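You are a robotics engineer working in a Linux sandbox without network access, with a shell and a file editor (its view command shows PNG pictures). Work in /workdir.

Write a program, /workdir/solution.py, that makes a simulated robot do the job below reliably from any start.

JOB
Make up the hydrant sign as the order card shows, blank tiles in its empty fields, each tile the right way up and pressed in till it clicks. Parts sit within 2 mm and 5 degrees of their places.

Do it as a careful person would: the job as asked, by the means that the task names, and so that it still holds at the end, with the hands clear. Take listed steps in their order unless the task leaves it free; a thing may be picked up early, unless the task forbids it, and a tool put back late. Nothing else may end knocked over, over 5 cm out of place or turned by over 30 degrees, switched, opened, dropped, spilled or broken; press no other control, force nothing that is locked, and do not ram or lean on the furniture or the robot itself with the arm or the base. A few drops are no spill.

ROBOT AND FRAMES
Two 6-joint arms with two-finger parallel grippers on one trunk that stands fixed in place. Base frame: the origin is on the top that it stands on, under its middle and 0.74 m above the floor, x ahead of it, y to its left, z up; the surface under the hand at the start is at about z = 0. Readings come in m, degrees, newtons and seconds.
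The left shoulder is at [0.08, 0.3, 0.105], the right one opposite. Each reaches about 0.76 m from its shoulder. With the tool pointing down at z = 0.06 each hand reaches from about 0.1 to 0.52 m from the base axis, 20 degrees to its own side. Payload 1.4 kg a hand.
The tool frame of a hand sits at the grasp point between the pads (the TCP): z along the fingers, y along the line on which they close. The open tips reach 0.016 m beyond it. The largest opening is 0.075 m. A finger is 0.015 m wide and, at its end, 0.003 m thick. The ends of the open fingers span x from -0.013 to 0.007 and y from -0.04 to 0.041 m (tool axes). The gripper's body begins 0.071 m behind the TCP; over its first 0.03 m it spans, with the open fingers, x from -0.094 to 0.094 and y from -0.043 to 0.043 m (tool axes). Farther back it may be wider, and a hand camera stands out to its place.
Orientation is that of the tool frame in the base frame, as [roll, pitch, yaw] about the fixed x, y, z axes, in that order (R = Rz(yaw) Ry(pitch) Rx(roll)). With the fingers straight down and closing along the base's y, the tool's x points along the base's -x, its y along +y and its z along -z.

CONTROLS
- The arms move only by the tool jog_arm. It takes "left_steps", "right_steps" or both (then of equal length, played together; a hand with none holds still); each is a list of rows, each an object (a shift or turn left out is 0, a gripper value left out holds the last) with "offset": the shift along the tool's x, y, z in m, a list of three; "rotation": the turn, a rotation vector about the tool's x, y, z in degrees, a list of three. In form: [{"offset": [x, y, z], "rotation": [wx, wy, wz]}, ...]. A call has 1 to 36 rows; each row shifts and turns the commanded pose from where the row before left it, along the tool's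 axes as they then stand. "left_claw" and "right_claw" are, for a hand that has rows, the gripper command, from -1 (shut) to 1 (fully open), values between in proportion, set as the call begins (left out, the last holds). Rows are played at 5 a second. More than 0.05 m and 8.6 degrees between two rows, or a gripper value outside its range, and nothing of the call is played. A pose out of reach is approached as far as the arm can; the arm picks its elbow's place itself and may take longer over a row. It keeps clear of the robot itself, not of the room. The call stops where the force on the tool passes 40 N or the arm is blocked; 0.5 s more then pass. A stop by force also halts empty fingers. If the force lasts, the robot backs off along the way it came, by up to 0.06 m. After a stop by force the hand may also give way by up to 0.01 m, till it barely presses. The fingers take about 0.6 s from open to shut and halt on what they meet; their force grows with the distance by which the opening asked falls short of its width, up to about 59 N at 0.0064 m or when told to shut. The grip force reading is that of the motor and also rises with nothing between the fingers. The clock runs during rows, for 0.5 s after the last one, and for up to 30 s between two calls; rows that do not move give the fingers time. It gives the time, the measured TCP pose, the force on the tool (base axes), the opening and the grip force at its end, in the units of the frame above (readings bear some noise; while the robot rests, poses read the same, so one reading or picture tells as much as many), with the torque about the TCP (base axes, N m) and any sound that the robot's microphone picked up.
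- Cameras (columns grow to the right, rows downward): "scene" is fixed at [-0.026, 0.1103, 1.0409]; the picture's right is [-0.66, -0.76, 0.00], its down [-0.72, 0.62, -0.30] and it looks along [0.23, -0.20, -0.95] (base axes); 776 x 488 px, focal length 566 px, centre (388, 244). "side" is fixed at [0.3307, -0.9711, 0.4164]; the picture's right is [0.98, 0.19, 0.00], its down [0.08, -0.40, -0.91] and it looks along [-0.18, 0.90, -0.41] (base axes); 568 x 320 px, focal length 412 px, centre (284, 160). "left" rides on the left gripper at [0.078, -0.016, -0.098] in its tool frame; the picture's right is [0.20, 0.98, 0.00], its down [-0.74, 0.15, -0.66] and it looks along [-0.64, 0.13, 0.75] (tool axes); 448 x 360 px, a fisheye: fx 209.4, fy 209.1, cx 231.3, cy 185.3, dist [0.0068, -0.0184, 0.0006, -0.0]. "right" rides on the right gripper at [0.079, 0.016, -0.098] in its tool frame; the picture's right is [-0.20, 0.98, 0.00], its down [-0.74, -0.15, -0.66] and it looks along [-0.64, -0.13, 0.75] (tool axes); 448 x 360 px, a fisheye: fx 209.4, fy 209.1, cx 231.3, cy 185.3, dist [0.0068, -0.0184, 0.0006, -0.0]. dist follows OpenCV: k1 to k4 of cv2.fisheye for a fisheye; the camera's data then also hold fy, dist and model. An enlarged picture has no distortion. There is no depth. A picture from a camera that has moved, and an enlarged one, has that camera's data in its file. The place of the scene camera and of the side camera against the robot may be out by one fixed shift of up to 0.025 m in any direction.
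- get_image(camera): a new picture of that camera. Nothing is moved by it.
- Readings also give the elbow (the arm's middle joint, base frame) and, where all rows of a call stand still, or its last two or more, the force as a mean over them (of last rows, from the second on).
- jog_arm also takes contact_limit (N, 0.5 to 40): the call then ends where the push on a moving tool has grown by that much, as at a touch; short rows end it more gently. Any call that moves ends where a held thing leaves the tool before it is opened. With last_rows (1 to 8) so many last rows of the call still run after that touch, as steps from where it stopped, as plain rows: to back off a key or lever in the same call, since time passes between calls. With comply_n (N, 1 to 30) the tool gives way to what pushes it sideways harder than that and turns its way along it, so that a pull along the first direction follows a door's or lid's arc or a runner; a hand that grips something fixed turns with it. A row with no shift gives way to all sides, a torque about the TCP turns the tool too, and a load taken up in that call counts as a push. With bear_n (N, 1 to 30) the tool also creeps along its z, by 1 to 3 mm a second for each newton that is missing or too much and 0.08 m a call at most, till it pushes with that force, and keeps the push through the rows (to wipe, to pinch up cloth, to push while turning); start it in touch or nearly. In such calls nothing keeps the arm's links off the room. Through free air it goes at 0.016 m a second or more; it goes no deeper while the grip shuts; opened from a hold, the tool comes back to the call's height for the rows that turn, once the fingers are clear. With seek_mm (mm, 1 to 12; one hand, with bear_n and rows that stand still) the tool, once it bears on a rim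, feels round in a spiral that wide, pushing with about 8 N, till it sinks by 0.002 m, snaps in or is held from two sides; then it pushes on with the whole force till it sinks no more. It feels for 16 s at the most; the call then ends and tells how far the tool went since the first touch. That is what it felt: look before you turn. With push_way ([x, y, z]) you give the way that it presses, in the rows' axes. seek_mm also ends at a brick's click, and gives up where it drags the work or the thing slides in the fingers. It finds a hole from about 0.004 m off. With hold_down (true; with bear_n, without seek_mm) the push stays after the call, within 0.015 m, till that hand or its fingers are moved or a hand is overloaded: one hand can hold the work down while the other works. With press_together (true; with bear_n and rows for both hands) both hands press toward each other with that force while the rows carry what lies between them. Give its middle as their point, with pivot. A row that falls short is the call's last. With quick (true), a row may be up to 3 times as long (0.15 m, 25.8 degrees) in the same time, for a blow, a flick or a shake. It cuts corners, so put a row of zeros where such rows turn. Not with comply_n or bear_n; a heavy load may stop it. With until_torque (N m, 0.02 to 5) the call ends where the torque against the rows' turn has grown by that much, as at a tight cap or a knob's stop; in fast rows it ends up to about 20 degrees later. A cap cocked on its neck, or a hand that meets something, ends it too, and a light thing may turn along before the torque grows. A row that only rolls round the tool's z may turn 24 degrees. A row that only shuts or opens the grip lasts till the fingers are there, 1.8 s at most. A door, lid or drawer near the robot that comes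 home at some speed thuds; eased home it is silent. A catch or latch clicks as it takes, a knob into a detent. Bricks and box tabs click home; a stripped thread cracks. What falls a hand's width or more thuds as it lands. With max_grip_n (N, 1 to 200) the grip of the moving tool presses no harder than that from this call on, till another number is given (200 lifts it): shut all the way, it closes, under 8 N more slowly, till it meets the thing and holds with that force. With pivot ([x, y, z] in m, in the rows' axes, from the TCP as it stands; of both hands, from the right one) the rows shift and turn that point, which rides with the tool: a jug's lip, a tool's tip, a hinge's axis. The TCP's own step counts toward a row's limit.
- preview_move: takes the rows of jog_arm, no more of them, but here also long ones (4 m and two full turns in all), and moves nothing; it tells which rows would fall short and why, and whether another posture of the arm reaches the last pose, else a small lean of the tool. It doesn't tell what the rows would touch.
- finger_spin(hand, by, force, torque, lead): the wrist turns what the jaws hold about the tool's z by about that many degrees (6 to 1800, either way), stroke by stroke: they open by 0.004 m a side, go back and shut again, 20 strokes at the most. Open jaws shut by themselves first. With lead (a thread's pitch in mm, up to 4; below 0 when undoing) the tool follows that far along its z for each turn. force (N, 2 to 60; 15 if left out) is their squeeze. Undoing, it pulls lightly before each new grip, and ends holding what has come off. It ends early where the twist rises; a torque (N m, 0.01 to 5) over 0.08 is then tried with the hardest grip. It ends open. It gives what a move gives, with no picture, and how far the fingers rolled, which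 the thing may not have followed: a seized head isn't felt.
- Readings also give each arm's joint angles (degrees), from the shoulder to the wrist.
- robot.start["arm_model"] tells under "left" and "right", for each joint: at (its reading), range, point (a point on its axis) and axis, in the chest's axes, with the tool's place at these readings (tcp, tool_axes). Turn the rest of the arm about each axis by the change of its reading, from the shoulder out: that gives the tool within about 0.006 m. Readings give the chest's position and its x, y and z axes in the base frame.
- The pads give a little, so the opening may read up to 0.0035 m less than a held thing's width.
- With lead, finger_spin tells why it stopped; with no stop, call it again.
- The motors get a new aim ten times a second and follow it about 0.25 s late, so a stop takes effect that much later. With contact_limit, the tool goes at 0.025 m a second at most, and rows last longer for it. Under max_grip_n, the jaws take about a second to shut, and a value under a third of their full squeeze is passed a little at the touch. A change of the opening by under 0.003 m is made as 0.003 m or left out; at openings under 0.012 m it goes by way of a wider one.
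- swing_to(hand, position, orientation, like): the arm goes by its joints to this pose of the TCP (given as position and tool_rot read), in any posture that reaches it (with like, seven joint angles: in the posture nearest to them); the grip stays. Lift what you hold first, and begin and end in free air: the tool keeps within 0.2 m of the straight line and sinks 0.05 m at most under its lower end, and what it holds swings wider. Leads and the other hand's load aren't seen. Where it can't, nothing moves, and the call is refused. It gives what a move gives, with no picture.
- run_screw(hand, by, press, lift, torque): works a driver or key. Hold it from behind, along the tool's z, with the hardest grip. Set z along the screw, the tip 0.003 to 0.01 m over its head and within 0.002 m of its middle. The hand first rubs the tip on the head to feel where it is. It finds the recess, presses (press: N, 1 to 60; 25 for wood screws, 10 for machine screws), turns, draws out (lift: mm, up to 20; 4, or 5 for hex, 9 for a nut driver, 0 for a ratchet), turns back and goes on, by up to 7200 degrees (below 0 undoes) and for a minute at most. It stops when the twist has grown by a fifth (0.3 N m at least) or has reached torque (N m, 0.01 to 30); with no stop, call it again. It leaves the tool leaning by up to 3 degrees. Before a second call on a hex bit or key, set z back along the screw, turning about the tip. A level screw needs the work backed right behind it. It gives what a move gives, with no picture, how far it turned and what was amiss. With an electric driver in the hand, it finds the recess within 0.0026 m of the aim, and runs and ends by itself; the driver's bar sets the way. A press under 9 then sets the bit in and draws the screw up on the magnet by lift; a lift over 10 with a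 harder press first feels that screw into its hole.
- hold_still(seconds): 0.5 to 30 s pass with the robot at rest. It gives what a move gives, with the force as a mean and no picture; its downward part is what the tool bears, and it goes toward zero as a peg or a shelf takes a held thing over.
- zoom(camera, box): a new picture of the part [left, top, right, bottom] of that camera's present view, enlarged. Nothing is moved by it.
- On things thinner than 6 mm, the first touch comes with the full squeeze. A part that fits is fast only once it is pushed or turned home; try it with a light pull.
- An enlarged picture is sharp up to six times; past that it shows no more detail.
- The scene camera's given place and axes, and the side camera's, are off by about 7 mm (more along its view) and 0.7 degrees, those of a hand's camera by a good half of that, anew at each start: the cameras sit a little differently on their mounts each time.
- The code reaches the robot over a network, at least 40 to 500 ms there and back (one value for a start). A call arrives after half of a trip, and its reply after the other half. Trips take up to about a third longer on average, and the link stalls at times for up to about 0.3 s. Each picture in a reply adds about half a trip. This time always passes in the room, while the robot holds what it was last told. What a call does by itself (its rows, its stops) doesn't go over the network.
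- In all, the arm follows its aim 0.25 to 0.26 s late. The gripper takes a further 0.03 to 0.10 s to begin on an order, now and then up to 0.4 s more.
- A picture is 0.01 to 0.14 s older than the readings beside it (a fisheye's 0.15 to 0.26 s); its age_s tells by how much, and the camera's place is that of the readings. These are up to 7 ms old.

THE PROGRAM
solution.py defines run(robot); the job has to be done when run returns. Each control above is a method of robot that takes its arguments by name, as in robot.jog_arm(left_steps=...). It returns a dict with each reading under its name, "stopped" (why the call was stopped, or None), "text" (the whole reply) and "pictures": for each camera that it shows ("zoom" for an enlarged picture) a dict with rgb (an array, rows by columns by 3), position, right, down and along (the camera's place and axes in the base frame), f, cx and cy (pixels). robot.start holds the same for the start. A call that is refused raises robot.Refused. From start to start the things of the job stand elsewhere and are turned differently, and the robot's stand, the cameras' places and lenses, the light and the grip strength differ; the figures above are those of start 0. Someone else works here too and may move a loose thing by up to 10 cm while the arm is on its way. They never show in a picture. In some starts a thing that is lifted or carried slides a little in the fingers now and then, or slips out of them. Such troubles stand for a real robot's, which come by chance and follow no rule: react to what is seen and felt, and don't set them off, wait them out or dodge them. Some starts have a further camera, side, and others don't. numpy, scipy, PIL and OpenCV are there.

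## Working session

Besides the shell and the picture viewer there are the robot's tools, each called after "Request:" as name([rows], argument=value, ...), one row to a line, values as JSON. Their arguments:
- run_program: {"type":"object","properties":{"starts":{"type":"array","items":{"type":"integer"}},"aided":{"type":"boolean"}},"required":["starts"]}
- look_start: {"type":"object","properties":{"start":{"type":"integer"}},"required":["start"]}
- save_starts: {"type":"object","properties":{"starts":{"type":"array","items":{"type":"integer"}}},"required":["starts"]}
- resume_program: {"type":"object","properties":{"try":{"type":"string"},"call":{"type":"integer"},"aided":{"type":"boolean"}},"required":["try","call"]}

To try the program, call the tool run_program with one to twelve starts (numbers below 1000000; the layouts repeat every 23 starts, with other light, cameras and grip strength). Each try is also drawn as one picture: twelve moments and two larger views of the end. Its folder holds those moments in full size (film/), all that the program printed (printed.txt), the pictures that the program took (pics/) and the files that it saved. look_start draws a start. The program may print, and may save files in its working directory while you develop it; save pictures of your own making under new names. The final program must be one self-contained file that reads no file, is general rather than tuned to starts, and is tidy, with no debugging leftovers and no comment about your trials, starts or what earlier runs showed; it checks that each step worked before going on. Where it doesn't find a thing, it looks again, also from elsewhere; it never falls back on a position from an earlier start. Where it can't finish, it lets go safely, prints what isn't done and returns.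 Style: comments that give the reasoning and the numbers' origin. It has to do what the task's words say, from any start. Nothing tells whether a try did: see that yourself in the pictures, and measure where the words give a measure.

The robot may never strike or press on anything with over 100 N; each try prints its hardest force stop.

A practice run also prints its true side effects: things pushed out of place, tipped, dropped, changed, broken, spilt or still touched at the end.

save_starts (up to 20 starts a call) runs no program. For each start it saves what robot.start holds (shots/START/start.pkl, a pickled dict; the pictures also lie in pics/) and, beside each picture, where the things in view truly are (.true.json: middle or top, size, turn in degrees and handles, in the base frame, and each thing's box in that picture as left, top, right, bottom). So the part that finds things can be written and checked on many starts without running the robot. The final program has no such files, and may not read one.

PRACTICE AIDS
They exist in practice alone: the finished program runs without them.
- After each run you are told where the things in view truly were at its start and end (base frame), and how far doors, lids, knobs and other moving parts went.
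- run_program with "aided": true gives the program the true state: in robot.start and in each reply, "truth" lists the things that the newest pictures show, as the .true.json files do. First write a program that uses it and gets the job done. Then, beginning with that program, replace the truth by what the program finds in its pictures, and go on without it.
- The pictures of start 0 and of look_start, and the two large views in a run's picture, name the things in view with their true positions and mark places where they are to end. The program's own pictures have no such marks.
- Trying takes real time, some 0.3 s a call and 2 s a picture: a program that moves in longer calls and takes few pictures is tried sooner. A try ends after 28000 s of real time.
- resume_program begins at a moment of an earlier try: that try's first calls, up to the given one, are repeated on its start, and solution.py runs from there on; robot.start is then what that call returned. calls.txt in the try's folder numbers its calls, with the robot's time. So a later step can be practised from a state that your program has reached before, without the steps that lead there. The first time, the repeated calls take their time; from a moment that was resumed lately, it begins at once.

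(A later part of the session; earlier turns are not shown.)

```bash
cd /workdir && cat src/00_head.py src/10_geom.py src/20_vision.py
```

```text
"""Make up a hydrant sign from loose tiles as its order card shows.

1. The scene camera finds the sign. Its middle is the origin of all places: x runs to the right of its
   print, y to the top, z up from its face. Lengths are in mm, angles in degrees.
2. The card is read as a picture of ink for each field, and the tiles are matched to these pictures.
3. The arms' readings are several degrees out, and a recess has only half a millimetre of play. So each
   arm first learns its own errors by looking at the sign, and its camera guides each pick and placing.
4. A tile is dipped into its recess by a corner, slid against two walls, levelled, and pressed till it
   snaps. One that no arm can take straight to its field is first laid where an arm can.
5. After a mishap the hand is emptied, all tiles are found anew, and the plan is made again.
"""
from contextlib import contextmanager, suppress
from functools import cache
from itertools import cycle, islice, product

import cv2
import numpy as np
from scipy.ndimage import binary_fill_holes, gaussian_filter1d
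from scipy.optimize import least_squares, linear_sum_assignment, linprog
from scipy.spatial.transform import Rotation

# ---------------------------------------------------------------------------
# The parts. Their sizes are measured in enlarged pictures of them.
# ---------------------------------------------------------------------------
SIGN = (250.0, 200.0)  # to the outside of the red border
WHITE = (214.0, 164.0)  # to its inside
BAR, STEM = (0, 25.0, (201.8, 5.8)), (0, -3.9, (5.8, 52.0))  # the middle and size of the black T's two strokes
SIGN_HEIGHT = 16.3  # of its face over the table
TABLE = -SIGN_HEIGHT
HOLDER = (292.0, 208.0)  # the plate that the sign is fixed on
STAND = [(HOLDER, -10.3), ((282.0, 62.0), 0.0), (SIGN, 0.0)]  # size and top of that plate, its clamps and the sign

WIDE, NARROW, NUMBER = (25.0, 38.0), (12.0, 38.0), (50.0, 24.0)  # tiles for a character, a comma, the sign's number
THICK = 9.0  # of every tile
ROUNDING = 0.6  # the radius of a tile's edges
EDGEWISE = {(THICK, max(size), min(size)): size for size in (WIDE, NARROW, NUMBER)}  # tiles standing on a long side

# The middle and tile of each field in reading order: four characters and the number, then three groups like "12,4".
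FIELDS = [(x, 56.0, WIDE) for x in (-86.4, -49.4, -22.0, 5.4)] + [(72.0, 60.0, NUMBER)] + [
    (x + dx, y, size) for x, y in ((-53.8, -3.0), (53.8, -3.0), (0.0, -55.0))
    for dx, size in ((-34.6, WIDE), (-7.2, WIDE), (13.7, NARROW), (34.6, WIDE))]
PLAY = 0.5  # a recess is so much larger than its tile
RECESS = 2.9  # so deep a tile sinks before it is pressed
PROUD = 5.0  # so far a tile stands out of the sign once it has snapped in

CARD_SCALE = 1.224  # of the sign as the card draws it
CARD_BOARD = (-210.0, 210.0, -131.0, 171.0)  # the card's left, right, bottom and top edge from that drawing's middle

# ---------------------------------------------------------------------------
# The robot
# ---------------------------------------------------------------------------
TIPS, OPENING = 16.0, 75.0  # the fingertips beyond the TCP and their largest opening, from the robot's description
# The open fingers' front corners as the hand's camera sees them: rounded off, so a little short of the given ends.
TIP_CORNERS = np.array([(7.0, side * 38.7, TIPS - 1.8) for side in (-1, 1)])
FOOT_PLATE = (72.0, 200.0), 20.0  # size and height of the plate under each arm, from the scene camera's picture
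STIFFNESS = np.array([80.0, 80.0, 80.0, 10.0, 10.0, 10.0])  # N m a radian: each joint's torque over its lag
STICTION = np.array([0.5, 0.9, 0.8, 0.6, 0.3, 0.5])  # how far short of its aim each joint comes to rest at most
CRAMPED = 150.0  # nearer than this to its arm's axis, a hand that rises meets the shoulder
ELBOW_ROOM = 210.0  # beyond this it can also roll, with its 94 mm of rack behind and the camera in front


# ---------------------------------------------------------------------------
# Poses are 4 x 4 matrices, lengths in mm.
# ---------------------------------------------------------------------------
def pose(turn=np.eye(3), place=(0, 0, 0)):
    T = np.eye(4)
    T[:3, :3], T[:3, 3] = turn, place
    return T


def shift(x=0.0, y=0.0, z=0.0):
    return pose(place=(x, y, z))


def turn_by(vector):
    """The rotation matrix of a rotation vector in degrees."""
    return cv2.Rodrigues(np.radians(np.asarray(vector, float)))[0]


def turn_of(T):
    """The rotation vector of a pose in degrees."""
    return Rotation.from_matrix(T[:3, :3]).as_rotvec(degrees=True)


def level(x, y, z, yaw=0.0):
    """A pose that is turned about the upright alone."""
    return pose(turn_by((0, 0, yaw)), (x, y, z))


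def heading(way):
    """The yaw of a direction."""
    return np.degrees(np.arctan2(way[1], way[0]))


def yaw_of(T):
    return heading(T[:, 0])


def tilt_of(T):
    return np.degrees(np.arccos(np.clip(T[2, 2], -1, 1)))


def twist(six):
    """The pose of a shift and a rotation vector."""
    return pose(turn_by(six[3:]), six[:3])


def untwist(T):
    return np.r_[T[:3, 3], turn_of(T)]


def inverse(T):
    return pose(T[:3, :3].T, -T[:3, :3].T @ T[:3, 3])


def carry(T, points):
    """Points of a pose's own frame in the frame that the pose is given in."""
    return np.asarray(points, float) @ T[:3, :3].T + T[:3, 3]


def norm(vector):
    return float(np.linalg.norm(vector))


def height_of(size):
    """A size has a third number only if that is not a tile's thickness."""
    return size[2] if len(size) > 2 else THICK


def on_edge(size):
    """The size of a tile that stands on a long side."""
    return THICK, max(size), min(size)


def box_corners(size, top=0.0):
    """The corners of a tile; its frame lies in the middle of its upper face."""
    return np.array([(x * size[0] / 2, y * size[1] / 2, z) for z in (top, top - height_of(size))
                     for x, y in ((-1, 1), (1, 1), (1, -1), (-1, -1))])


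def rectangle_distance(points, size):
    """How far points lie outside a rectangle round the origin; negative inside."""
    beyond = np.abs(points[..., :2]) - np.array(size[:2]) / 2
    return np.linalg.norm(np.maximum(beyond, 0), axis=-1) + np.minimum(beyond.max(-1), 0)


def lying(size, place):
    """The pose of a tile on the table, right under or over a given one."""
    return level(*place[:2, 3], TABLE + height_of(size), yaw_of(place))


HALF_TURN = level(0, 0, 0, 180)
POINT_DOWN = np.diag([1.0, -1.0, -1.0, 1.0])


# ---------------------------------------------------------------------------
# Pictures. A "view" is a thing's pose in the camera's frame.
# ---------------------------------------------------------------------------
class Picture:
    """A camera's picture with its lens and its given pose."""

    def __init__(self, data):
        self.rgb = np.asarray(data["rgb"])
        self.height, self.width = self.rgb.shape[:2]
        axes = np.array([data["right"], data["down"], data["along"]], float).T
        self.camera = pose(Rotation.from_matrix(axes).as_matrix(), 1000 * np.asarray(data["position"]))
        self.focal = np.array([data["f"], data.get("fy", data["f"])])
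        self.centre = np.array([data["cx"], data["cy"]]) - 0.5  # array indices count pixel middles
        self.fisheye = data["dist"] if data.get("model") == "fisheye" else None
        self.grey = self.rgb[..., 1].astype(np.float32)  # in green, the red border is dark

    def pixels(self, view, points):
        """Where points of a thing show; for a fisheye by OpenCV's formula."""
        seen = carry(view, points)
        if self.fisheye is None:
            return seen[..., :2] / np.maximum(seen[..., 2:], 1.0) * self.focal + self.centre
        aside = np.maximum(np.hypot(seen[..., 0], seen[..., 1]), 1e-9)
        angle = np.arctan2(aside, seen[..., 2])
        bent = angle * np.polyval(np.r_[self.fisheye[::-1], 1], angle ** 2)
        return seen[..., :2] * (bent / aside)[..., None] * self.focal + self.centre

    def holds(self, pixels, margin=0):
        return ((pixels >= margin) & (pixels <= np.array([self.width, self.height]) - 1 - margin)).all(-1)

    def box_round(self, view, points):
        """The zoom box that takes in these points."""
        pixels = self.pixels(view, points)
        corners = np.clip(np.r_[pixels.min(0), pixels.max(0)], 0, [self.width, self.height] * 2)
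        return corners.astype(int).tolist()

    def on_plane(self, view, pixels):
        """Where the rays of an undistorted picture meet the plane z = 0 of a view."""
        rays = np.c_[(np.reshape(pixels, (-1, 2)) - self.centre) / self.focal, np.ones(len(pixels))] @ view[:3, :3]
        eye = inverse(view)[:3, 3]
        return eye - rays * eye[2] / np.minimum(rays[:, 2:], -1e-3)

    def flatten(self, view, size, scale, image=None):
        """The plane z = 0 of a view as seen from straight above, and the part that is in the picture."""
        x, y = ((np.arange(round(side * scale)) + 0.5) / scale - side / 2 for side in size[:2])
        x, y = np.meshgrid(x, -y)
        pixels = self.pixels(view, np.dstack([x, y, 0 * x])).astype(np.float32)
        flat = cv2.remap(self.grey if image is None else image, pixels[..., 0], pixels[..., 1],
                         cv2.INTER_LINEAR, borderMode=cv2.BORDER_REPLICATE)
        return flat, self.holds(pixels)

    def redness(self):
        """Near 0 for white and grey, about 0.6 for the sign's border; the 20 stills the grain in the dark."""
        red, green, blue = np.moveaxis(self.rgb.astype(np.float32), -1, 0)
        return (red - np.maximum(green, blue)) / (red + 20)

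    def cover(self, bodies, grow=3):
        """A mask of what convex bodies, each (view, corners), hide."""
        mask = np.zeros(self.grey.shape, np.uint8)
        for view, corners in bodies:
            if carry(view, corners)[:, 2].min() > 5:
                cv2.fillConvexPoly(mask, cv2.convexHull(self.pixels(view, corners).round().astype(np.int32)), 1)
        return cv2.dilate(mask, np.ones((2 * grow + 1,) * 2, np.uint8))


def edge(start, end, bright, signed=1, count=None):
    """Samples of a straight edge, one every 2 mm unless counted, and 1.5 mm short of the corners.

    Each is a place, the edge's direction, the way to its brighter side, and whether that side is known.
    """
    length = norm(end - start)
    along = (end - start) / length
    places = start + np.outer(np.linspace(1.5, length - 1.5, count or max(2, int(length / 2))), along)
    return np.c_[places, np.tile(np.r_[along, bright, signed], (len(places), 1))]


def outline(x, y, size, bright=1):
    """The edges of a flat rectangle that is brighter outside (1) or inside (-1)."""
    corners = box_corners(size)[:4] + (x, y, 0)
    outward = np.array([(0, 1, 0), (1, 0, 0), (0, -1, 0), (-1, 0, 0)])
    return np.vstack([edge(corners[i], corners[(i + 1) % 4], bright * outward[i]) for i in range(4)])


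def measure_edges(picture, view, edges, reach, hidden):
    """Look for each edge sample up to `reach` pixels to its sides: pixel, normal, steepness, in view.

    The profile across the edge is a mean of five lines, against grain. Of two like steps in it the
    nearer wins, and a parabola through three samples places that to a fraction of a pixel.
    """
    places = edges[:, :3]
    pixels = picture.pixels(view, places)
    along = picture.pixels(view, places + 0.1 * edges[:, 3:6]) - pixels
    along /= np.linalg.norm(along, axis=1, keepdims=True) + 1e-12
    normal = along[:, ::-1] * (-1, 1)
    normal *= np.sign(((picture.pixels(view, places + 0.1 * edges[:, 6:9]) - pixels) * normal).sum(1))[:, None]
    offsets = np.arange(-reach - 2, reach + 2.1, 0.5)
    line = pixels[:, None] + offsets[:, None] * normal[:, None]
    profile = np.mean([cv2.remap(picture.grey, (line + k * along[:, None]).astype(np.float32), None,
                                 cv2.INTER_LINEAR, borderMode=cv2.BORDER_REPLICATE) for k in range(-2, 3)], axis=0)
    slope = 2 * gaussian_filter1d(profile, 1.6, axis=1, order=1, mode="nearest")
    slope = np.where(edges[:, 9:] > 0, slope, np.abs(slope))
    peaks = (slope[:, 4:-4] >= slope[:, 3:-5]) & (slope[:, 4:-4] >= slope[:, 5:-3])
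    nearness = 1 - 0.5 * (offsets[4:-4] / reach) ** 2
    best = (slope[:, 4:-4] * peaks * nearness).argmax(1)
    rows = np.arange(len(best))
    before, peak, after = (slope[rows, best + k] for k in (3, 4, 5))
    between = np.clip(0.25 * (before - after) / np.minimum(before - 2 * peak + after, -1e-6), -0.5, 0.5)
    visible = picture.holds(pixels, 3)
    if hidden is not None:
        column, row = pixels[visible].round().astype(int).T
        visible[visible] = hidden[row, column] == 0
    found = pixels + normal * (offsets[best + 4] + between)[:, None]
    return found, normal, peak * peaks[rows, best] * visible, visible


def fit_edges(picture, view, edges_from, reaches, doubt, hidden=None, faintest=4.0):
    """Move a view till the thing's edges lie on those of the picture.

    `edges_from` gives the edges that show from an eye's place, `doubt` how far the first guess may be
    out along and about the thing's axes. A step under `faintest` grey levels a pixel is taken for grain.
    Returns the view and the share of the edges that agree.
    """
    guess, stiffness = view, 1 / np.square(doubt)
    for reach in reaches:
        edges = edges_from(inverse(view)[:3, 3])
        found, normal, steepness, visible = measure_edges(picture, view, edges, reach, hidden)
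        use = steepness > faintest
        if use.sum() < 12:
            return view, 0.0

        def misses(trial):
            return ((picture.pixels(trial, edges[use, :3]) - found[use]) * normal[use]).sum(1)

        for spread in np.array([3, 2, 1, 1]) * max(0.4, reach / 5):  # far misses count less and less
            miss = misses(view)
            slopes = np.array([misses(view @ twist(0.01 * unit)) - miss for unit in np.eye(6)]).T / 0.01
            weight = 1 / (1 + (miss / spread) ** 2)
            pull = slopes.T @ (weight * miss) + stiffness * untwist(inverse(guess) @ view)
            view = view @ twist(-np.linalg.solve(slopes.T * weight @ slopes + np.diag(stiffness), pull))
    return view, (np.abs(misses(view)) < 0.4 * reaches[-1]).sum() / visible.sum()


# ---------------------------------------------------------------------------
# The sign
# ---------------------------------------------------------------------------
T_EDGES = np.vstack([outline(*BAR), outline(*STEM)])
T_JOINT = (np.abs(T_EDGES[:, 0]) <= 5) & (np.abs(T_EDGES[:, 1] - 22) <= 2)  # no edge shows where the strokes meet
PRINT_EDGES = np.vstack([outline(0, 0, WHITE, -1), T_EDGES[~T_JOINT]])
RIMS = [outline(x, y, np.add(size, PLAY)) for x, y, size in FIELDS]


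def sign_edges(filled=()):
    """The print's edges, and those rims of the empty recesses whose walls face away from the eye."""
    rims = np.vstack([PRINT_EDGES[:0]] + [rim for field, rim in enumerate(RIMS) if field not in filled])
    return lambda eye: np.vstack([PRINT_EDGES, rims[((eye - rims[:, :3]) * rims[:, 6:9]).sum(1) > 0]])
< truncated lines 310-361 >
...       _, score, _, (column, row) = cv2.minMaxLoc(np.nan_to_num(scores, posinf=0, neginf=0))
        matches.append((score, view @ shift(reach - column / scale, row / scale - reach)))
    matches.sort(key=lambda match: -match[0])
    return max((fit_edges(picture, view, sign_edges(), (10, 6, 6, 3, 2), np.full(6, 100.0))
                for _, view in matches[:4]), key=lambda fit: fit[1])


# ---------------------------------------------------------------------------
# The tiles
# ---------------------------------------------------------------------------
# Doubts for `fit_edges`. A tile on the table may shift and turn; from close by its size also tells its height.
ALONG_TABLE = np.array([10, 10, 0.02, 0.02, 0.02, 10])
ON_TABLE = np.array([10, 10, 3, 0.1, 0.1, 10])
SAME_INK = 0.13  # between the ink distance of like characters (up to 0.04) and that of unlike ones (from 0.18)
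INK_SCALE = 2  # pixels a mm in the pictures of what is printed on a field or a tile


def tile_edges(size, on_table=True, blur=0.0):
    """A tile's outline from an eye's place, and the creases between its top and the sides that show.

    Only against the dark table is it known which side of the outline is the brighter one. A side that
    shows narrower than `blur` mm makes one edge, not two. Long and short edges get as many samples:
    light and shade shift an edge as a whole, so its length makes it no surer.
    """
    corners, height = box_corners(size), height_of(size)
    outward, up = np.array([(0, 1, 0), (1, 0, 0), (0, -1, 0), (-1, 0, 0)]), np.array([0, 0, 1])

    def edges_from(eye):
        def rounded(start, end, faces, outer=True, count=24):
            """An edge where it shows: a little inside the line in which its two faces would meet."""
            out = np.cross(end - start, eye - start) if outer else faces
            out = out * np.sign(out @ faces) / norm(out)
            inset = ROUNDING * (out @ faces - 1) * out
            return edge(start - inset, end - inset, -out, on_table and outer, count)

        facing = [((eye - corners[i]) @ outward[i]) / norm(eye) for i in range(4)]
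        edges = []
        for i, j in ((0, 1), (1, 2), (2, 3), (3, 0)):
            if facing[i] < 0:
                edges.append(rounded(corners[i], corners[j], outward[i] + up))
            elif facing[i] * height < blur:
                edges.append(rounded(*(corners[[i, j]] - up * height / 2), outward[i]))
            elif facing[i] > 0.15:  # in between, neither the one edge nor the two are exact
                edges.append(rounded(corners[i], corners[j], outward[i] + up, outer=False))
                edges.append(rounded(corners[i + 4], corners[j + 4], outward[i] - up))
            if facing[i] * facing[j] < 0 and max(facing[i], facing[j]) > 0.3:
                edges.append(rounded(corners[j], corners[j + 4], outward[i] + outward[j], count=8))
        return np.vstack(edges)
    return edges_from


def fit_tile(picture, guess, size, doubt, hidden, on_table=True):
    """Fit a lying tile: first along the table, then in height and tilt as well.

    An edge can latch on to its neighbour, so a poor fit is tried again from nearer and farther.
    """
    pixel, blur = norm(guess[:3, 3]) / picture.focal[0], 3.5  # in mm; an edge's width in pixels of a soft lens
    edges, fits = tile_edges(size, on_table, blur * pixel), []
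    farther = guess[:3, 3] @ guess[:3, :3] / norm(guess[:3, 3]) * 2 * doubt[2]
    for aside in (0 * farther, farther, -farther):
        view = guess @ shift(*aside)
        for reaches, freedom in (((3.0,), ALONG_TABLE), ((3.0, 2.0, 1.5), doubt)):
            reaches = np.maximum(np.divide(reaches, pixel), blur)
            view, agreement = fit_edges(picture, view, edges, reaches, freedom, hidden)
        fits.append((view, agreement))
        if agreement > 0.9:
            break
    return max(fits, key=lambda fit: fit[1])


def read_ink(picture, view, size):
    """How dark a face is short of its rim: 0 down to 80 % of its white, so that shade is no ink, and 1 from 35 %."""
    face, _ = picture.flatten(view, np.subtract(size, 3), INK_SCALE)
    return np.clip((0.8 - face / max(np.percentile(face, 80), 1)) / 0.45, 0, 1)


def ink_distance(wanted, seen):
    """From 0 (the same print) to 1 (nothing shared), whatever small shift lies between the two.

    In a blurred picture thin strokes come out pale, so either print may be half as dark as the other.
    """
    wanted, seen = (cv2.GaussianBlur(ink, (0, 0), 0.6 * INK_SCALE) for ink in (wanted, seen))
    wanted *= np.clip(norm(seen) / (norm(wanted) + 1e-6), 0.5, 2)
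    room = 3 * INK_SCALE
    shared = cv2.matchTemplate(np.pad(wanted, room), seen, cv2.TM_CCORR).max()
    total = (wanted ** 2).sum() + (seen ** 2).sum()
    return float((total - 2 * shared) / (total + 2 * INK_SCALE ** 2))  # 2 mm2 of ink are only a speck


def ink_rise(picture, view, size):
    """How far the middle between a print's top and foot lies above the middle of its tile; read at 20 pixels a mm.

    Ink is much darker than the face within 3 mm round it, which a shadow is not. A row counts in full with one
    stroke's width of ink, 3 mm. A result over 0.4 mm comes of a finger on the face, and tells nothing.
    """
    face, _ = picture.flatten(view, np.subtract(size, 4), 20)
    white = cv2.morphologyEx(cv2.blur(face, (11, 11)), cv2.MORPH_CLOSE, np.ones((121, 121)))
    rows = np.minimum((face < 0.6 * white).sum(1), 60)
    rise = ((len(rows) - 1) / 2 - np.arange(len(rows))) @ rows / max(rows.sum(), 1) / 20
    return float(rise) if abs(rise) < 0.4 else 0.0


class Tile:
    """A loose tile, as far as it is known."""

    def __init__(self, place, size, ink, agreement):
        self.place, self.size, self.ink, self.agreement = place, size, ink, agreement
        self.visited = False  # whether a hand has come to look at it
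        self.doubts = 0  # how often that was in vain; from 2 on, the tile is left out of the plan
        self.rise = 0.0  # the sum of all readings of ink_rise from close by
        self.refusals = 0  # how often the robot would not let a hand get to it
        self.face_down = False  # whether there is reason to think so; a tile's back is blank

    def blank(self):
        return ink_distance(0 * self.ink, self.ink) < SAME_INK

    def upset(self):
        """Whether it has to be rolled over before it can be set."""
        return self.size in EDGEWISE or self.face_down and self.blank()

    def kind(self):
        """Its size when it lies flat."""
        return EDGEWISE.get(self.size, self.size)

    def distance(self, other):
        return norm(self.place[:2, 3] - other.place[:2, 3])

    def lies_as(self, other):
        """Whether another sight of a tile is one of this: within the narrowest tile's width and 15 degrees."""
        turn = np.radians(yaw_of(self.place) - yaw_of(other.place))
        return self.distance(other) < NARROW[0] and abs(np.sin(turn)) < 0.25

    def covers(self, place):
        """Whether a place is too near to be another tile's middle: that keeps half a tile's thickness away."""
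        return rectangle_distance((inverse(self.place) @ place)[:3, 3], self.size) <= 3

    def turn(self):
        """Take the other end for its top."""
        self.place, self.ink, self.rise = self.place @ HALF_TURN, self.ink[::-1, ::-1].copy(), -self.rise


def match_tiles(bright, sizes, eye):
    """How well a tile fits the bright patches at each pixel (2 mm), and with which size and yaw it fits best.

    The score is the bright share of its top less that of a ring of 4 mm round it: 1 for a tile on its own.
    """
    shapes, scores = list(product(sizes, range(0, 180, 6))), []
    for size, yaw in shapes:
        top = carry(level(0, 0, 0, yaw), box_corners(size)[:4])[:, :2]
        foot = top + eye[:2] * height_of(size) / eye[2]  # it shows beside the top, on the eye's side
        face, whole = (cv2.fillConvexPoly(np.zeros((160, 160), np.uint8), cv2.convexHull(
            (corners * (2, -2) + 79.5).round().astype(np.int32)), 1) for corners in (top, np.r_[top, foot]))
        ring = cv2.dilate(whole, cv2.getStructuringElement(cv2.MORPH_ELLIPSE, (17, 17))) - whole
        kernel = cv2.resize(face / face.sum() - ring / ring.sum(), (40, 40), interpolation=cv2.INTER_AREA)
        scores.append(cv2.filter2D(bright, -1, 16 * kernel, borderType=cv2.BORDER_CONSTANT))
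    return np.max(scores, axis=0), np.argmax(scores, axis=0), shapes


def find_tiles(picture, world, middle, extent, hidden, close=False):
    """The tiles within a rectangle of the table, and the bright patches that fit none; `world` is the view of the sign.

    Only from close by does a tile's size tell its height, and may a finger hide some of it.
    """
    ground = level(*middle[:2], TABLE + THICK)
    flat, inside = picture.flatten(world @ ground, extent, 1)
    inside &= picture.flatten(world @ ground, extent, 1, hidden)[0] == 0
    if inside.sum() < 3000:
        return [], []
    # Tiles are about 1.7 times as bright as the table; opening wipes out all that is as small as they.
    table = cv2.morphologyEx(cv2.medianBlur(flat.astype(np.uint8), 15), cv2.MORPH_CLOSE, np.ones((9, 9)))
    table = np.maximum(cv2.morphologyEx(table, cv2.MORPH_OPEN, np.ones((55, 55))), 0.8 * np.median(flat[inside]))
    bright = binary_fill_holes((flat > 1.33 * table) & inside).astype(np.float32)
    bright = cv2.resize(bright, None, fx=0.5, fy=0.5, interpolation=cv2.INTER_AREA)
    eye = inverse(world @ ground)[:3, 3]
    rows, columns = np.indices(bright.shape)
    match = cache(lambda *sizes: match_tiles(bright, sizes, eye))

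    def fit(near, least, *sizes):
        """The tile that fits best within a mask, or None if no whole one with the least score is there."""
        score, shape, shapes = match(*sizes)
        row, column = np.unravel_index((score * near).argmax(), score.shape)
        size, yaw = shapes[shape[row, column]]
        top = np.array([2 * column - extent[0] / 2, extent[1] / 2 - 2 * row, 0])
        guess = ground @ level(*top + (eye - top) * (height_of(size) - THICK) / eye[2], yaw)
        corners = carry(guess, box_corners(np.add(size, 8)))
        pixels = picture.pixels(world, corners).astype(int)
        if (score[row, column] <= least or not picture.holds(pixels).all()
                or rectangle_distance(corners - ground[:3, 3], extent).max() > 0
                or not close and hidden[pixels[:, 1], pixels[:, 0]].any()):
            return None  # cut by a border, a wide tile looks like a narrow one
        view, agreement = fit_tile(picture, world @ guess, size, ON_TABLE if close else ALONG_TABLE, hidden)
        place, colour = inverse(world) @ view, picture.flatten(view, size, 1, picture.rgb)[0].mean((0, 1))
        if colour.min() < 0.55 * colour.max():
            return None  # more colour than any lamp gives to white: something on the floor
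        if size in EDGEWISE:  # rare, so it has to fit clearly better, and at its own height: an arm errs by 7 mm
            agreement -= 0.1 + 0.02 * max(abs(place[2, 3] - TABLE - height_of(size)) - 7, 0)
        return Tile(place, size, read_ink(picture, view, size), agreement)

    tiles, patches, score = [], [], match(WIDE, NARROW, NUMBER)[0].copy()
    while score.max() > 0.5:
        row, column = np.unravel_index(score.argmax(), score.shape)
        near = (np.hypot(rows - row, columns - column) <= 8) & (score > 0)
        # Half of a flat tile may have the edges of a standing one, but not its score.
        as_good = max(score.max() - 0.15, 0.5)
        score[near] = 0
        tile = fit(near, 0.5, WIDE, NARROW, NUMBER)
        if tile is None or any(other.covers(tile.place) for other in tiles):
            continue
        if tile.agreement < 0.9:
            rivals = [tile] + [fit(near, as_good, size) for size in EDGEWISE]
            tile = max(filter(None, rivals), key=lambda rival: rival.agreement)
        (tiles if tile.agreement > 0.7 else patches).append(tile)  # one side in four may be lost in shade
    return tiles, patches


def resting(x, y, yaw, size, heights):
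    """The pose of a tile that lies on uneven ground: its middle is as low as that allows."""
    under = np.array(list(product(*(np.linspace(1.5 - side / 2, side / 2 - 1.5, int(side)) for side in size[:2]), [0])))
    ground = heights(carry(level(x, y, 0, yaw), under))
    *slopes, height = linprog((0, 0, 1), -(under + (0, 0, 1)), -ground, bounds=[(-0.8, 0.8)] * 2 + [(None, None)]).x
    tilt = turn_by(np.degrees(np.arctan((slopes[1], -slopes[0], 0))))
    return level(x, y, height + height_of(size) / tilt[2, 2], yaw) @ pose(tilt)


def find_stray(before, picture, world, size, heights):
    """A tile that has come to lie on the holder since an earlier picture, and how much of its outline is new."""
    scale, extent, ground = 1.5, np.add(HOLDER, 80), shift(z=THICK)
    old, new = (cv2.GaussianBlur(np.log(shot.flatten(world @ ground, extent, scale)[0] + 20), (0, 0), 1.0)
                for shot in (before, picture))
    slopes = [np.dstack(np.gradient(image))[..., ::-1] * (scale, -scale) for image in (new, new - old)]
    corners, scores = box_corners(size)[:4], []
    for yaw in range(0, 180, 4):
        turn, score = level(0, 0, 0, yaw), 0
        ends = (carry(turn, corners)[:, :2] * (scale, -scale) + 50).round().astype(int).tolist()
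        for axis in (0, 1):
            kernel = np.zeros((101, 101), np.float32)
            for side in (1 - axis, 3 - axis):
                cv2.line(kernel, ends[side], ends[(side + 1) % 4], 1)
            # White on white, an outline steps by some 3 % a mm; more than that is no further proof.
            fresh = np.clip(np.minimum(*(np.abs(slope @ turn[:2, axis]) for slope in slopes)) / 0.03 - 0.2, 0, 1)
            kernel /= 2 * kernel.sum()
            score = score + cv2.filter2D(fresh.astype(np.float32), -1, kernel, borderType=cv2.BORDER_CONSTANT)
        scores.append(score)
    margin = round(25 * scale)  # farther out, a tile lies on the table
    scores = np.array(scores)[:, margin:-margin, margin:-margin]
    step, row, column = np.unravel_index(scores.argmax(), scores.shape)
    right, down = (np.array([column, row]) + margin + 0.5) / scale - extent / 2
    place = ground @ level(right, -down, 0, 4 * step)
    eye = inverse(world)[:3, 3]
    for last in (False, False, True):
        # Its height follows from what lies under it, and its place from where that height meets the ray.
        height = resting(*place[:2, 3], yaw_of(place), size, heights)[2, 3]
        x, y, _ = eye + (place[:3, 3] - eye) * (height - eye[2]) / (place[2, 3] - eye[2])
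        place = resting(x, y, yaw_of(place), size, heights)
        if not last:
            place = inverse(world) @ fit_tile(picture, world @ place, size, ALONG_TABLE, None, False)[0]
    return Tile(place, size, read_ink(picture, world @ place, size), float(scores.max()))
```

```bash
cd /workdir && cat src/40_job.py
```

```text
# ---------------------------------------------------------------------------
# The job
# ---------------------------------------------------------------------------
FOLDED = np.array([0.0, 0.0, 100.0, 80.0, 90.0, 0.0])  # hand down, 0.25 m from the shoulder and 0.15 m up
ASIDE = np.r_[-70.0, FOLDED[1:]]  # the same, swung outward: clear of the scene camera's sight of the sign
PARKED = np.array([-120.0, 10.0, 95.0, 75.0, 90.0, 0.0])  # outward and back, clear of the scene camera's sight

GRIP = 4.7  # the fingertips over a held tile's foot: they clear the sign by 1.8 mm when it lies in its recess
TRAVEL = 28.0  # the fingertips over the sign on the way: a held tile, a set one, 10 mm of sag and 8 to spare
DIP = 1 / 14  # mm a degree: so far the corner of a leaning finger's rounded end sinks below its middle
POISED = 2 * THICK  # the last descent to a tile starts so high that every joint breaks loose from its friction
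FINGER_GAP = 5.5  # between an open finger and its tile: 2.5 mm of the hand's error and 3 of the gripper's step
BACK = 3.5  # a tile dips in so far from the recess's walls: the hand is placed to 2 mm, and sways on the way down
ASTRAY = 30.0  # a tile farther than this from where it is expected has been moved: the cameras err by less
REFUSALS = 20  # so many grips the robot may refuse before a tile counts as out of reach


def pointing_down(x, y, tips, yaw):
    """The tool with its fingertips at a height and its camera toward a yaw."""
    return level(x, y, tips + TIPS, yaw) @ POINT_DOWN


class Grip:
    """A way to hold a tile, with the camera toward a yaw in the tile's frame.

    Close to the robot's body the hand has to come askew, and leaning away from its camera's side.
    """

    def __init__(self, size, yaw, skew=0, lean=0):
        self.yaw, self.plain = yaw, yaw % 180 == skew == 0 and abs(lean) < 15
        self.width = size[0] if yaw % 180 else size[1]
        # The fingers are 15 mm wide; askew, they meet the tile with their edges.
        self.widest = (self.width + 15 * abs(np.sin(np.radians(skew)))) / np.cos(np.radians(skew))
        self.opening = self.widest + 2 * (FINGER_GAP if self.plain else FINGER_GAP + 2)
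        hand = shift(z=abs(lean) * DIP) @ pose(turn_by((0, -lean, 0))) @ pointing_down(0, 0, 0, 0)
        # Only a tile that goes into its recess needs the fingertips at an exact height over its foot.
        height, self.leeway = (GRIP, 1.2) if self.plain else (2.8, 2.0)
        self.tool = level(0, 0, height - THICK, yaw + skew) @ hand
        self.squaring = level(0, 0, 0, -skew)  # undoes the turn that the shutting fingers give the tile


class Roll(Grip):
    """A grip by a tile's ends, to swing it toward the camera's side so far that it falls on to its next face."""

    def __init__(self, size, yaw):
        self.size, across = size, min(size[:2])
        # Two fifths of the way from its tipping point to a quarter turn. That is 78 degrees at most: just what
        # the table leaves between the rack behind the fingers (26) and the camera before them (52).
        self.angle = 36 + 0.6 * np.degrees(np.arctan2(across, height_of(size)))
        super().__init__(size, yaw, 0, self.angle / 3)
        # Held near the edge that comes up, the tile lifts the camera farther off the table.
        self.tool = pose(place=turn_by((0, 0, yaw))[:, 0] * (3.5 - across / 2)) @ self.tool

    def swung(self, place):
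        """The pose of the tile when it is swung over a place, 6 mm high: the leaning hand droops by up to 10."""
        swung = place @ pose(turn_by(self.angle * turn_by((0, 0, self.yaw))[:, 1]))
        return shift(z=TABLE + 6 - carry(swung, box_corners(self.size))[:, 2].min()) @ swung


class Rake:
    """The shut fingertips over a point of the table: rolled, and leaning so that they point toward the arm's foot."""

    opening = 0.0

    def __init__(self, height, outward, roll, lean):
        hand = level(0, 0, height + abs(lean) * DIP, heading(outward))
        self.tool = hand @ pose(turn_by((0, lean, 0))) @ pointing_down(0, 0, 0, 180 + roll)


def grips_for(size):
    """All grips, the plainest first. Too far askew, the fingers would miss the ends of a long tile."""
    ways = product((0, 15, -15, 28, -28, 38, -38, 47, -47), (0, 15, -22, 25), (0, 180, 90, 270))
    return [Grip(size, yaw, skew, lean) for skew, lean, yaw in ways
            if abs(skew) <= 25 * (size[1] / size[0]) ** (1 if yaw % 180 else -1)]


def seat(field):
    """The pose of a field's tile when it is home."""
    return shift(*FIELDS[field][:2], PROUD)


def touching(field, other):
    """Whether only a rib lies between two fields: their middles are then 27.4 mm apart at most, else 37 or more."""
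    return {field, other} <= set(range(len(FIELDS))) and norm(np.subtract(FIELDS[field][:2], FIELDS[other][:2])) < 30


def tipped(field, way, back, depth, share=1.0):
    """A tile with its corner toward `way` lowest, `back` short of the recess's corner and `depth` in it.

    With the whole `share` of the tilt each side rises by 2.2 mm, so only that corner is below the rim.
    """
    x, y, size = FIELDS[field]
    corner = np.r_[way * size / 2, -THICK]
    slopes = np.degrees(2.2 / np.array(size)) * way * share
    tilt = turn_by((-slopes[1], slopes[0], 0))
    return pose(tilt, np.r_[(x, y) + corner[:2] - way * back, -depth] - tilt @ corner)


def pointing_at(place, target):
    """The tool at a place with its fingers toward a target and its camera above them."""
    way = np.subtract(target, place)
    lean = np.degrees(np.arccos(-way[2] / norm(way)))
    return level(*place, heading(way) + 180) @ POINT_DOWN @ pose(turn_by((0, -lean, 0)))


class Job:
    """What is known of the table, and all that is done on it."""

    def __init__(self, robot):
        self.robot = robot
        self.arms = [Arm(robot, name) for name in ("left", "right")]
        self.working = None  # the arm that is out of its parking place
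        self.scene = self.scene_view = None  # the scene camera's whole picture, and its view of the sign
        self.base = self.card = None  # the poses of the robot's base and of the card
        self.order = None  # for each field, the ink that the card shows in it
        self.before = None  # the scene camera's picture of the holder when all was last in order there
        self.loose = []  # the tiles on the table
        self.patches = []  # what is white on the table but fits no tile
        self.filled = set()  # the fields that hold their tile
        self.carried = None  # the tile in the working hand, its pose in the tool's frame, and the grip
        self.last = None  # the tile that was last taken up and has not been set
        self.lost = []  # where tiles have slipped from the fingers
        self.swung = None  # the pose in which a tile was last let go to roll it over
        self.strokes = 0  # how often a hand has raked
        self.reached = {}  # for each field and lean of the hand, the ways in which the arms get there
        self.failed = []  # the arms and tool poses that did not work out

    # -- keeping clear --
    def blocks(self):
        """The holder, the sign and the tiles in it, each as the pose of its top and its size."""
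        tiles = [(seat(field), FIELDS[field][2]) for field in self.filled]
        return [(shift(z=top), size) for size, top in STAND] + tiles

    def heights(self, points):
        """How high the table, the holder or the sign is under some points."""
        heights = np.full(len(points), TABLE)
        hollows = [(shift(x, y, -RECESS), np.add(size, PLAY))
                   for field, (x, y, size) in enumerate(FIELDS) if field not in self.filled]
        for top, size in self.blocks() + hollows:
            heights[rectangle_distance(points - top[:3, 3], size) < 0] = top[2, 3]
        return heights

    def clearance(self, arm, angles, opening, tiles=()):
        """The least distance in mm of the hand from the card, the sign, the mast, the other arm and the given tiles.

        The gripper's body and the camera are boxes round their given places. The wrist's joints are balls and
        the mast and the other arm's shoulder are posts, each a little wider than the pictures show it.
        """
        tool = arm.tool(angles)
        body = [(x, y, z) for x in (-94, 0) for y in (-52, 0, 52) for z in (-75, -115)]
        camera = [(x, y, z) for x in (70, 98) for y in (-30, 30) for z in (-85, -120)]
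        points = carry(tool, np.r_[finger_points(opening, -1), finger_points(opening, 1), body, camera])
        wrist = carry(inverse(arm.sign), arm.chain(angles + arm.offsets)[2][3:])
        radii = np.r_[np.zeros(len(points)), 50, 50, 40]
        points = np.r_[points, wrist]
        plates = [(self.base @ shift(*other.points[0, :2], FOOT_PLATE[1]), FOOT_PLATE[0]) for other in self.arms]
        gaps = []
        for top, size in self.blocks() + plates + [(tile.place, tile.size) for tile in tiles]:
            local = carry(inverse(top), points)
            gaps.append(np.maximum(rectangle_distance(local, size), local[:, 2]))
        posts = [(self.base[:2, 3], 35)] + [(other.foot()[:2], 70) for other in self.arms if other is not arm]
        gaps += [np.linalg.norm(points[:, :2] - middle, axis=1) - radius for middle, radius in posts]
        if self.card is not None:  # the card with its stand fills all that lies behind its board
            left, right, bottom, top = CARD_BOARD
            x, y, z = carry(inverse(self.card), points).T
            gaps.append(np.max([z, left - x, x - right, y - top], axis=0) - 6)
        return float((np.min(gaps, axis=0) - radii).min())

    def sweep(self, arm, start, end):
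        """From one posture to another by the joints, but with the fingertips' height changing evenly."""
        heights = [arm.tool(angles)[2, 3] for angles in (start, end)]
        count = int(np.max(np.abs(end - start) / (5, 5, 6, 6, 6, 7))) + 1
        path = []
        for share in np.arange(1, count + 1) / count:
            angles = start + share * (end - start)
            tool = arm.tool(angles)
            levelled = arm.solve(shift(z=np.interp(share, (0, 1), heights) - tool[2, 3]) @ tool, margin=0)
            path.append(angles if levelled is None else levelled)
        return path

    def route(self, arm, goal, opening):
        """A way to a posture over all that lies on the table, round the card, the mast and the arm's own foot.

        Ever wider detours are tried till one leaves 12 mm, twice a known arm's error, or nearly as much as its ends do.
        """
        def stop(angles):
            tool = arm.lifted(arm.tool(angles))
            return arm.reach(arm.outward(tool, max(-drawn_in, room - arm.radius(tool))))

        tool = arm.tool(arm.aim)
        lift = arm.straight(tool, arm.lifted(tool), 10) if tool[2, 3] < TRAVEL + TIPS - 5 else [arm.aim]
        width = max(arm.opening(), opening or 0)
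        ample = min(12, self.clearance(arm, lift[-1], width) - 3, self.clearance(arm, goal, width) - 3)
        best, way = ample - 9, None  # if no way is ample, the widest does that leaves a quarter of that room
        for room, swivel, drawn_in in product((ELBOW_ROOM, CRAMPED), (0, -15, 15, -35), (0, 40, 80, 130, 200)):
            with suppress(Trouble):
                first, last, detour = stop(lift[-1]), stop(goal), np.r_[swivel, np.zeros(5)]
                stops = [lift[-1], first, first + detour, last + detour, last, goal]
                path = [angles for start, end in zip(stops, stops[1:]) if norm(end - start) > 0.5
                        for angles in self.sweep(arm, start, end)]
                least = min((self.clearance(arm, angles, width) for angles in path), default=ample)
                if least > best:
                    best, way = least, lift + path
            if best >= ample:
                break
        if way is None:
            raise Trouble(f"no clear way for the {arm.name} arm")
        return way

    def travel(self, arm, goal, opening=None):
        """Go to a posture along a clear way."""
        self.call_up(arm)
        if not arm.play(self.route(arm, goal, opening), opening):
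            if arm.radius(arm.tool()) < CRAMPED:  # get out of the corner, or the next way ends there too
                arm.play([arm.reach(arm.outward(arm.tool(), 15))] * 2)
            raise Trouble(f"the {arm.name} arm was stopped on its way")
        arm.swing(goal)

    def call_up(self, arm):
        """Only one arm is over the table at a time, so the two never meet."""
        if self.working is not arm:
            self.park()
            arm.swing(ASIDE)
            self.working = arm

    def park(self):
        arm = self.working
        if arm is not None:
            self.travel(arm, ASIDE)
            arm.swing(PARKED)
            self.working = None

    # -- the sign, the card and the tiles from afar --
    def scene_part(self, box):
        return Picture(self.robot.zoom(camera="scene", box=box)["pictures"]["zoom"])

    def scene_zoom(self, view, points):
        return self.scene_part(self.scene.box_round(view, points))

    def find_sign(self):
        """Find the sign with the scene camera or else with a hand's. It lies flat, and the card stands."""
        def flat_signs(picture):
            return [picture.camera @ view for view in framed_fields(picture) if tilt_of(picture.camera @ view) < 15]

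        self.scene = Picture(self.robot.get_image(camera="scene")["pictures"]["scene"])
        signs = flat_signs(self.scene)
        for arm, swivel in product(self.arms, (25, 55)):
            if not signs:
                for angles in (ASIDE, FOLDED, np.r_[swivel, 0, 100, 50, 90, 0]):  # the fingers 30 degrees forward
                    arm.swing(angles)
                signs = flat_signs(arm.look(arm.TABLE_BOX)[0])
                signs = [level(*sign[:2, 3], SIGN_HEIGHT, yaw_of(sign)) for sign in signs]
                for angles in (FOLDED, ASIDE, PARKED):
                    arm.swing(angles)
        if not signs:
            raise Trouble("the sign is not to be seen")
        guess = inverse(self.scene.camera) @ signs[0]
        picture = self.scene_zoom(guess, box_corners(np.add(SIGN, 40)))
        self.scene_view, agreement = search_sign(picture, [guess @ level(0, 0, 0, yaw) for yaw in (0, -4, 4)])
        if agreement < 0.6:  # most of the edges are rims of the recesses
            raise Trouble("the sign does not have the expected fields")
        sign = self.scene.camera @ self.scene_view
        dbg('sign', agreement, untwist(sign), untwist(signs[0]))  #DBG
        for arm in self.arms:
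            # The camera's place is out by some centimetres, but the sign's height is known.
            arm.sign = level(*sign[:2, 3], SIGN_HEIGHT, yaw_of(sign))
        self.find_base()

    def find_base(self):
        """The robot's base frame, from where the two arms find their feet."""
        found, given = np.array([arm.foot() for arm in self.arms]), np.array([arm.points[0] for arm in self.arms])
        yaw = heading(found[0] - found[1]) - heading(given[0] - given[1])
        self.base = level(*found.mean(0), yaw) @ shift(*-given.mean(0))

    def glance(self):
        """A picture of the holder with nothing in the way."""
        self.park()
        picture = self.scene_zoom(self.scene_view, box_corners(np.add(HOLDER, 90)))
        overlay('glance', picture)  #DBG
        return picture

    def read_card(self, picture, world, enlarge):
        """Take the order from a picture that shows the card's whole frame. Returns whether it does.

        `enlarge` gives a picture of some points of a view. Each field gets its own, since thin print fades in a
        coarse one; 40 mm round it make about the sixfold enlargement that the cameras have detail for.
        """
        for view in framed_fields(picture):
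            if tilt_of(inverse(world) @ view) < 25:  # the sign itself
                continue
            close = enlarge(view, box_corners(SIGN)[:4])
            view, agreement = fit_edges(close, view, lambda eye: PRINT_EDGES, (5, 3, 2), np.full(6, 100.0))
            dbg('card', agreement); overlay('card', close, (view, PRINT_EDGES))  #DBG
            if agreement > 0.9:  # nothing of it is hidden
                fields = [(view @ shift(x, y), size) for x, y, size in FIELDS]
                self.order = [read_ink(enlarge(field, box_corners(np.add(size, 80))), field, size)
                              for field, size in fields]
                # The card's drawing is larger than the sign, so it is farther off than it seems.
                self.card = inverse(world) @ pose(view[:3, :3], CARD_SCALE * view[:3, 3])
                dbg('card at', untwist(self.card))  #DBG
                return True
        return False

    def find_card(self):
        """Read the card with the scene camera or, where that does not see all of it, with a hand's."""
        self.park()
        if self.read_card(self.scene, self.scene_view, self.scene_zoom):
            return
        for aside in (0, -100, 100):
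            for arm in sorted(self.arms, key=lambda arm: abs(arm.foot()[0])):
                # From above the sign's near edge, with the fingers pointing at where a card behind it stands.
                angles = arm.solve(pointing_at((np.clip(arm.foot()[0], -80, 80), -70, 230), (aside, 240, 150)))
                if angles is None:
                    continue
                self.travel(arm, FOLDED)
                arm.swing(angles)
                arm.wait(1)
                picture, _, world = arm.look(arm.CARD_BOX)
                overlay('cardwide', picture)  #DBG
                found = self.read_card(picture, world, lambda *part: arm.look(arm.lens.box_round(*part))[0])
                arm.swing(FOLDED)
                if found:
                    return
        raise Trouble("the order card is not to be seen whole")

    def survey(self):
        """Find the loose tiles with the scene camera, in nine enlarged pictures that overlap by over a tile."""
        self.park()
        tiles, self.patches = [], []
        size = np.array([self.scene.width, self.scene.height])
        for corner in [(x, y) for x in (0, 0.3, 0.6) for y in (0, 0.3, 0.6)]:
            box = np.r_[size * corner, size * np.add(corner, 0.4)].astype(int)
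            ground = self.scene.on_plane(self.scene_view @ shift(z=TABLE), box[[0, 1, 2, 1, 2, 3, 0, 3]].reshape(4, 2))
            reach = carry(self.base, [(0, -750, 0), (620, 750, 0)])  # what either hand can get to
            low = np.maximum(ground[:, :2].min(0), reach[:, :2].min(0))
            high = np.minimum(ground[:, :2].max(0), reach[:, :2].max(0))
            if (high - low).min() < 60:
                continue
            picture = self.scene_part(box.tolist())
            found, patches = find_tiles(picture, self.scene_view, (low + high) / 2, 2 * ((high - low) // 2),
                                        picture.cover(self.standing(self.scene_view) + self.links(self.scene_view)))
            overlay('survey', picture, *[(self.scene_view @ t.place, tile_edges(t.size)) for t in found])  #DBG
            tiles += found
            self.patches += patches
        # Of a tile that still lies where it did, what a close look told is kept.
        self.loose = [old for old in self.loose if (old.visited or old.face_down) and any(map(old.lies_as, tiles))]
        self.note(tiles, NARROW[0])
        dbg('survey', [(t.size, t.place[:2, 3].round(), round(t.agreement, 2)) for t in self.patches + [t for t in self.loose if t.upset()]])  #DBG

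    def note(self, tiles, apart):
        """Add those tiles to the loose ones that lie so far apart from them. Returns the new ones."""
        known = len(self.loose)
        for tile in sorted(tiles, key=lambda tile: -tile.agreement):
            if all(tile.distance(other) > apart for other in self.loose):
                self.loose.append(tile)
        return self.loose[known:]

    def inspect(self, tiles):
        """While any tile is missing, read the print of these from close by."""
        for tile in tiles:
            if self.missing() and not tile.visited:
                for grip, arm in product(grips_for(tile.size), self.by_turn()):
                    if self.can_grip(arm, tile, tile.place, grip, -4) and self.rehearse(arm, tile.place, grip):
                        dbg('INSPECT', arm.name, tile.size, untwist(tile.place))  #DBG
                        with suppress(Trouble):
                            self.behold(arm, tile, grip)
                        break

    def search(self):
        """Look for missing tiles with the hands' cameras: among those with an unclear print, then everywhere."""
        self.inspect([tile for tile in self.loose if self.unclear(tile)])
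        # Five ways out from each arm's foot, and the hand 0.18 and 0.33 m out: the pictures overlap.
        for arm, swivel, bend in product(self.by_turn(), (-75, -40, -5, 30, 65), ((22, 74, 82), (-15, 110, 85))):
            angles = np.r_[swivel, bend, FOLDED[4:]]
            if self.missing() and self.clearance(arm, angles, OPENING) > 20:
                self.travel(arm, angles, OPENING)
                arm.wait(1)
                picture, _, world = arm.look(arm.TABLE_BOX)
                middle = picture.on_plane(world @ shift(z=TABLE), [(picture.width / 2, picture.height / 2)])[0]
                hidden = picture.cover(arm.fingers() + self.standing(world), 4)
                found, _ = find_tiles(picture, world, middle, (440, 440), hidden)
                overlay('search', picture, *[(world @ t.place, tile_edges(t.size)) for t in found])  #DBG
                self.inspect(self.note(found, ASTRAY))
        self.inspect(self.loose)

    def standing(self, world, sign=np.add(WHITE, 12)):
        """The sign and the card as bodies in a picture: their white is no tile.

        From afar only the sign's white counts, and 6 mm round it, or a tile beside the holder would seem cut off.
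        """
        bodies = [(world, box_corners((*sign, PROUD), PROUD))]
        if self.card is not None:
            left, right, bottom, top = CARD_BOARD
            bodies.append((world @ self.card, np.array([(x, y, 0) for x in (left, right) for y in (bottom, top)])))
        return bodies

    def links(self, world):
        """The upper arms and forearms, some 70 mm thick, as bodies in a picture: they are white as well."""
        cube = np.array(list(product((-36, 36), repeat=3)))
        joints = [(world @ inverse(arm.sign), arm.chain(arm.aim + arm.offsets)[2]) for arm in self.arms]
        return [(view, np.r_[points[k] + cube, points[k + 1] + cube]) for view, points in joints for k in (1, 2)]

    def fields_for(self, tile):
        """The fields that a tile belongs in, each with the turn that sets it the right way up."""
        if tile.doubts >= 2 or tile.upset():
            return []
        distances = {(field, turn): ink_distance(self.order[field], ink)
                     for field in range(len(FIELDS)) if FIELDS[field][2] == tile.size
                     for turn, ink in ((0, tile.ink), (180, tile.ink[::-1, ::-1].copy()))}
        limit = min(min(distances.values()) + 0.05, SAME_INK)  # a 1 upside down is only 0.1 from an upright one
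        fits = [fit for fit, distance in distances.items() if distance < limit]
        # H and 0 read the same upside down, but like all characters they are printed 0.1 mm above the middle.
        return [(field, turn) for field, turn in fits
                if (field, 180 - turn) not in fits or tile.rise * (90 - turn) >= 0]

    def unclear(self, tile):
        """Whether it is open what a tile is."""
        return tile.doubts >= 2 or not (tile.upset() or self.fields_for(tile))

    # -- getting to know an arm --
    def viewpoints(self, arm):
        """Tool poses over the sign and, for an arm that does not reach it, some that look at it from afar.

        They differ in roll, reach and height, so that each joint's offset shows in a way of its own.
        """
        side = np.sign(arm.foot()[0])
        outward = 90 - 90 * side  # a camera at this yaw is on the arm's own side
        for x, y, tips, turn in ((30, -10, 55, 45), (30, -10, 45, 90), (60, 40, 30, 0), (-10, 40, 30, 0),
                                 (-60, -50, 30, 0), (60, -50, 30, 0), (20, -20, 35, -35), (30, 0, 30, 130),
                                 (80, 0, 30, 45), (50, -30, 30, 20)):
            yield pointing_down(side * x, y, tips, outward - side * turn)
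        for out, height, spin in ((420, 110, 0), (470, 70, 30), (470, 70, -30), (350, 120, 0), (500, 60, 0),
                                  (420, 80, 40), (420, 80, -40)):
            place = np.r_[arm.foot()[:2] * (1 - out / norm(arm.foot()[:2])), height]
            # The camera sees between the fingertips at 32 degrees to the fingers.
            yield pointing_at(place, (0, 0, 0)) @ level(0, 0, 0, spin) @ pose(turn_by((0, 32, 0)))

    def sight(self, arm, angles):
        """Look at the empty sign from a posture and learn from it. Returns the picture."""
        self.travel(arm, angles, OPENING)
        arm.wait(1)
        picture, angles, view = arm.look(arm.WIDE_BOX)
        agreement = 0.0
        if arm.sightings:
            view, agreement = fit_edges(picture, view, sign_edges(), (12, 6, 3, 2), np.full(6, 100.0),
                                        picture.cover(arm.fingers(), 10))
        if agreement < 0.7:  # most of the given 6 degrees of error are in the wrist's pitch
            view, agreement = search_sign(picture, [
                inverse(arm.tool(angles + (0, 0, 0, pitch, 0, 0)) @ arm.mount) @ level(0, 0, z, yaw)
                for pitch in (-6, -3, 0, 3, 6) for z in (-8, 0, 8) for yaw in (-3, 0, 3)])
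        dbg(arm.name, 'sight', agreement, angles); overlay('cal', picture, (view, sign_edges()))  #DBG
        if agreement > 0.7:
            arm.sightings.append((angles, view))
            arm.calibrate()
        return picture

    def acquaint(self, arm):
        """Find where hand and camera truly are. Three views fix the 15 unknowns; six leave as many to check them."""
        pictures = []
        for tool in self.viewpoints(arm):
            angles = arm.solve(tool)
            if len(arm.sightings) < 6 and angles is not None and self.clearance(arm, angles, OPENING) >= 12:
                with suppress(Trouble):  # there are more viewpoints than are needed
                    pictures.append(self.sight(arm, angles))
        if len(arm.sightings) >= 3:
            arm.tips = pictures[0], self.find_tips(arm, pictures)
            arm.calibrate()
            keep('tips_' + arm.name, (pictures[0].__dict__, np.max([p.rgb[..., 0] for p in pictures], axis=0).astype(np.float32), arm.tips[1], arm.mount, arm.given_mount))  #DBG

    def find_tips(self, arm, pictures):
        """The pixels of the open fingers' front corners.

        A recess or the T behind a fingertip looks like a part of it. So the hand moves about till each
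        has been seen twice against a light ground: the outline then no longer depends on how it is taken.
        """
        middle = arm.tool(arm.aim)
        for count in range(20):
            # In red, all of the sign is lighter than the fingers.
            second, brightest = np.sort([picture.rgb[..., 0] for picture in pictures], axis=0)[-2:].astype(np.float32)
            takes = (brightest, 0.5), (brightest, 0.35), (brightest, 0.65), (second, 0.5)
            corners, bare = zip(*(find_tip_corners(pictures[0], image, arm.mount, shade) for image, shade in takes))
            dbg('tips', len(pictures), np.ptp(corners, axis=0).ravel(), corners[0].ravel(), bare)  #DBG
            if bare[0] and np.ptp(corners, axis=0).max() < 2:
                break
            # Steps of the golden angle along a spiral spread the places evenly, from half a recess's length on.
            angles = arm.solve(pose(place=turn_by((0, 0, 137.5 * count))[:, 0] * (20 + 1.5 * count)) @ middle)
            if angles is not None and self.clearance(arm, angles, OPENING) > 12:
                arm.play([angles] * 2)
                pictures.append(arm.look(arm.WIDE_BOX)[0])
        return corners[0]

    def prepare(self):
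        """Find the sign, read the card, get to know the arms, and find a tile for every field."""
        for arm in self.arms:
            arm.swing(FOLDED)
            arm.swing(ASIDE)
            arm.swing(PARKED)
        self.find_sign()
        self.find_card()
        for arm in self.arms:
            self.acquaint(arm)
        self.find_base()
        self.find_card()  # a hand that is not yet known misplaces it by some centimetres
        self.survey()
        self.before = self.glance()
        dbg('loose', len(self.loose), self.missing())  #DBG
        self.search()
```

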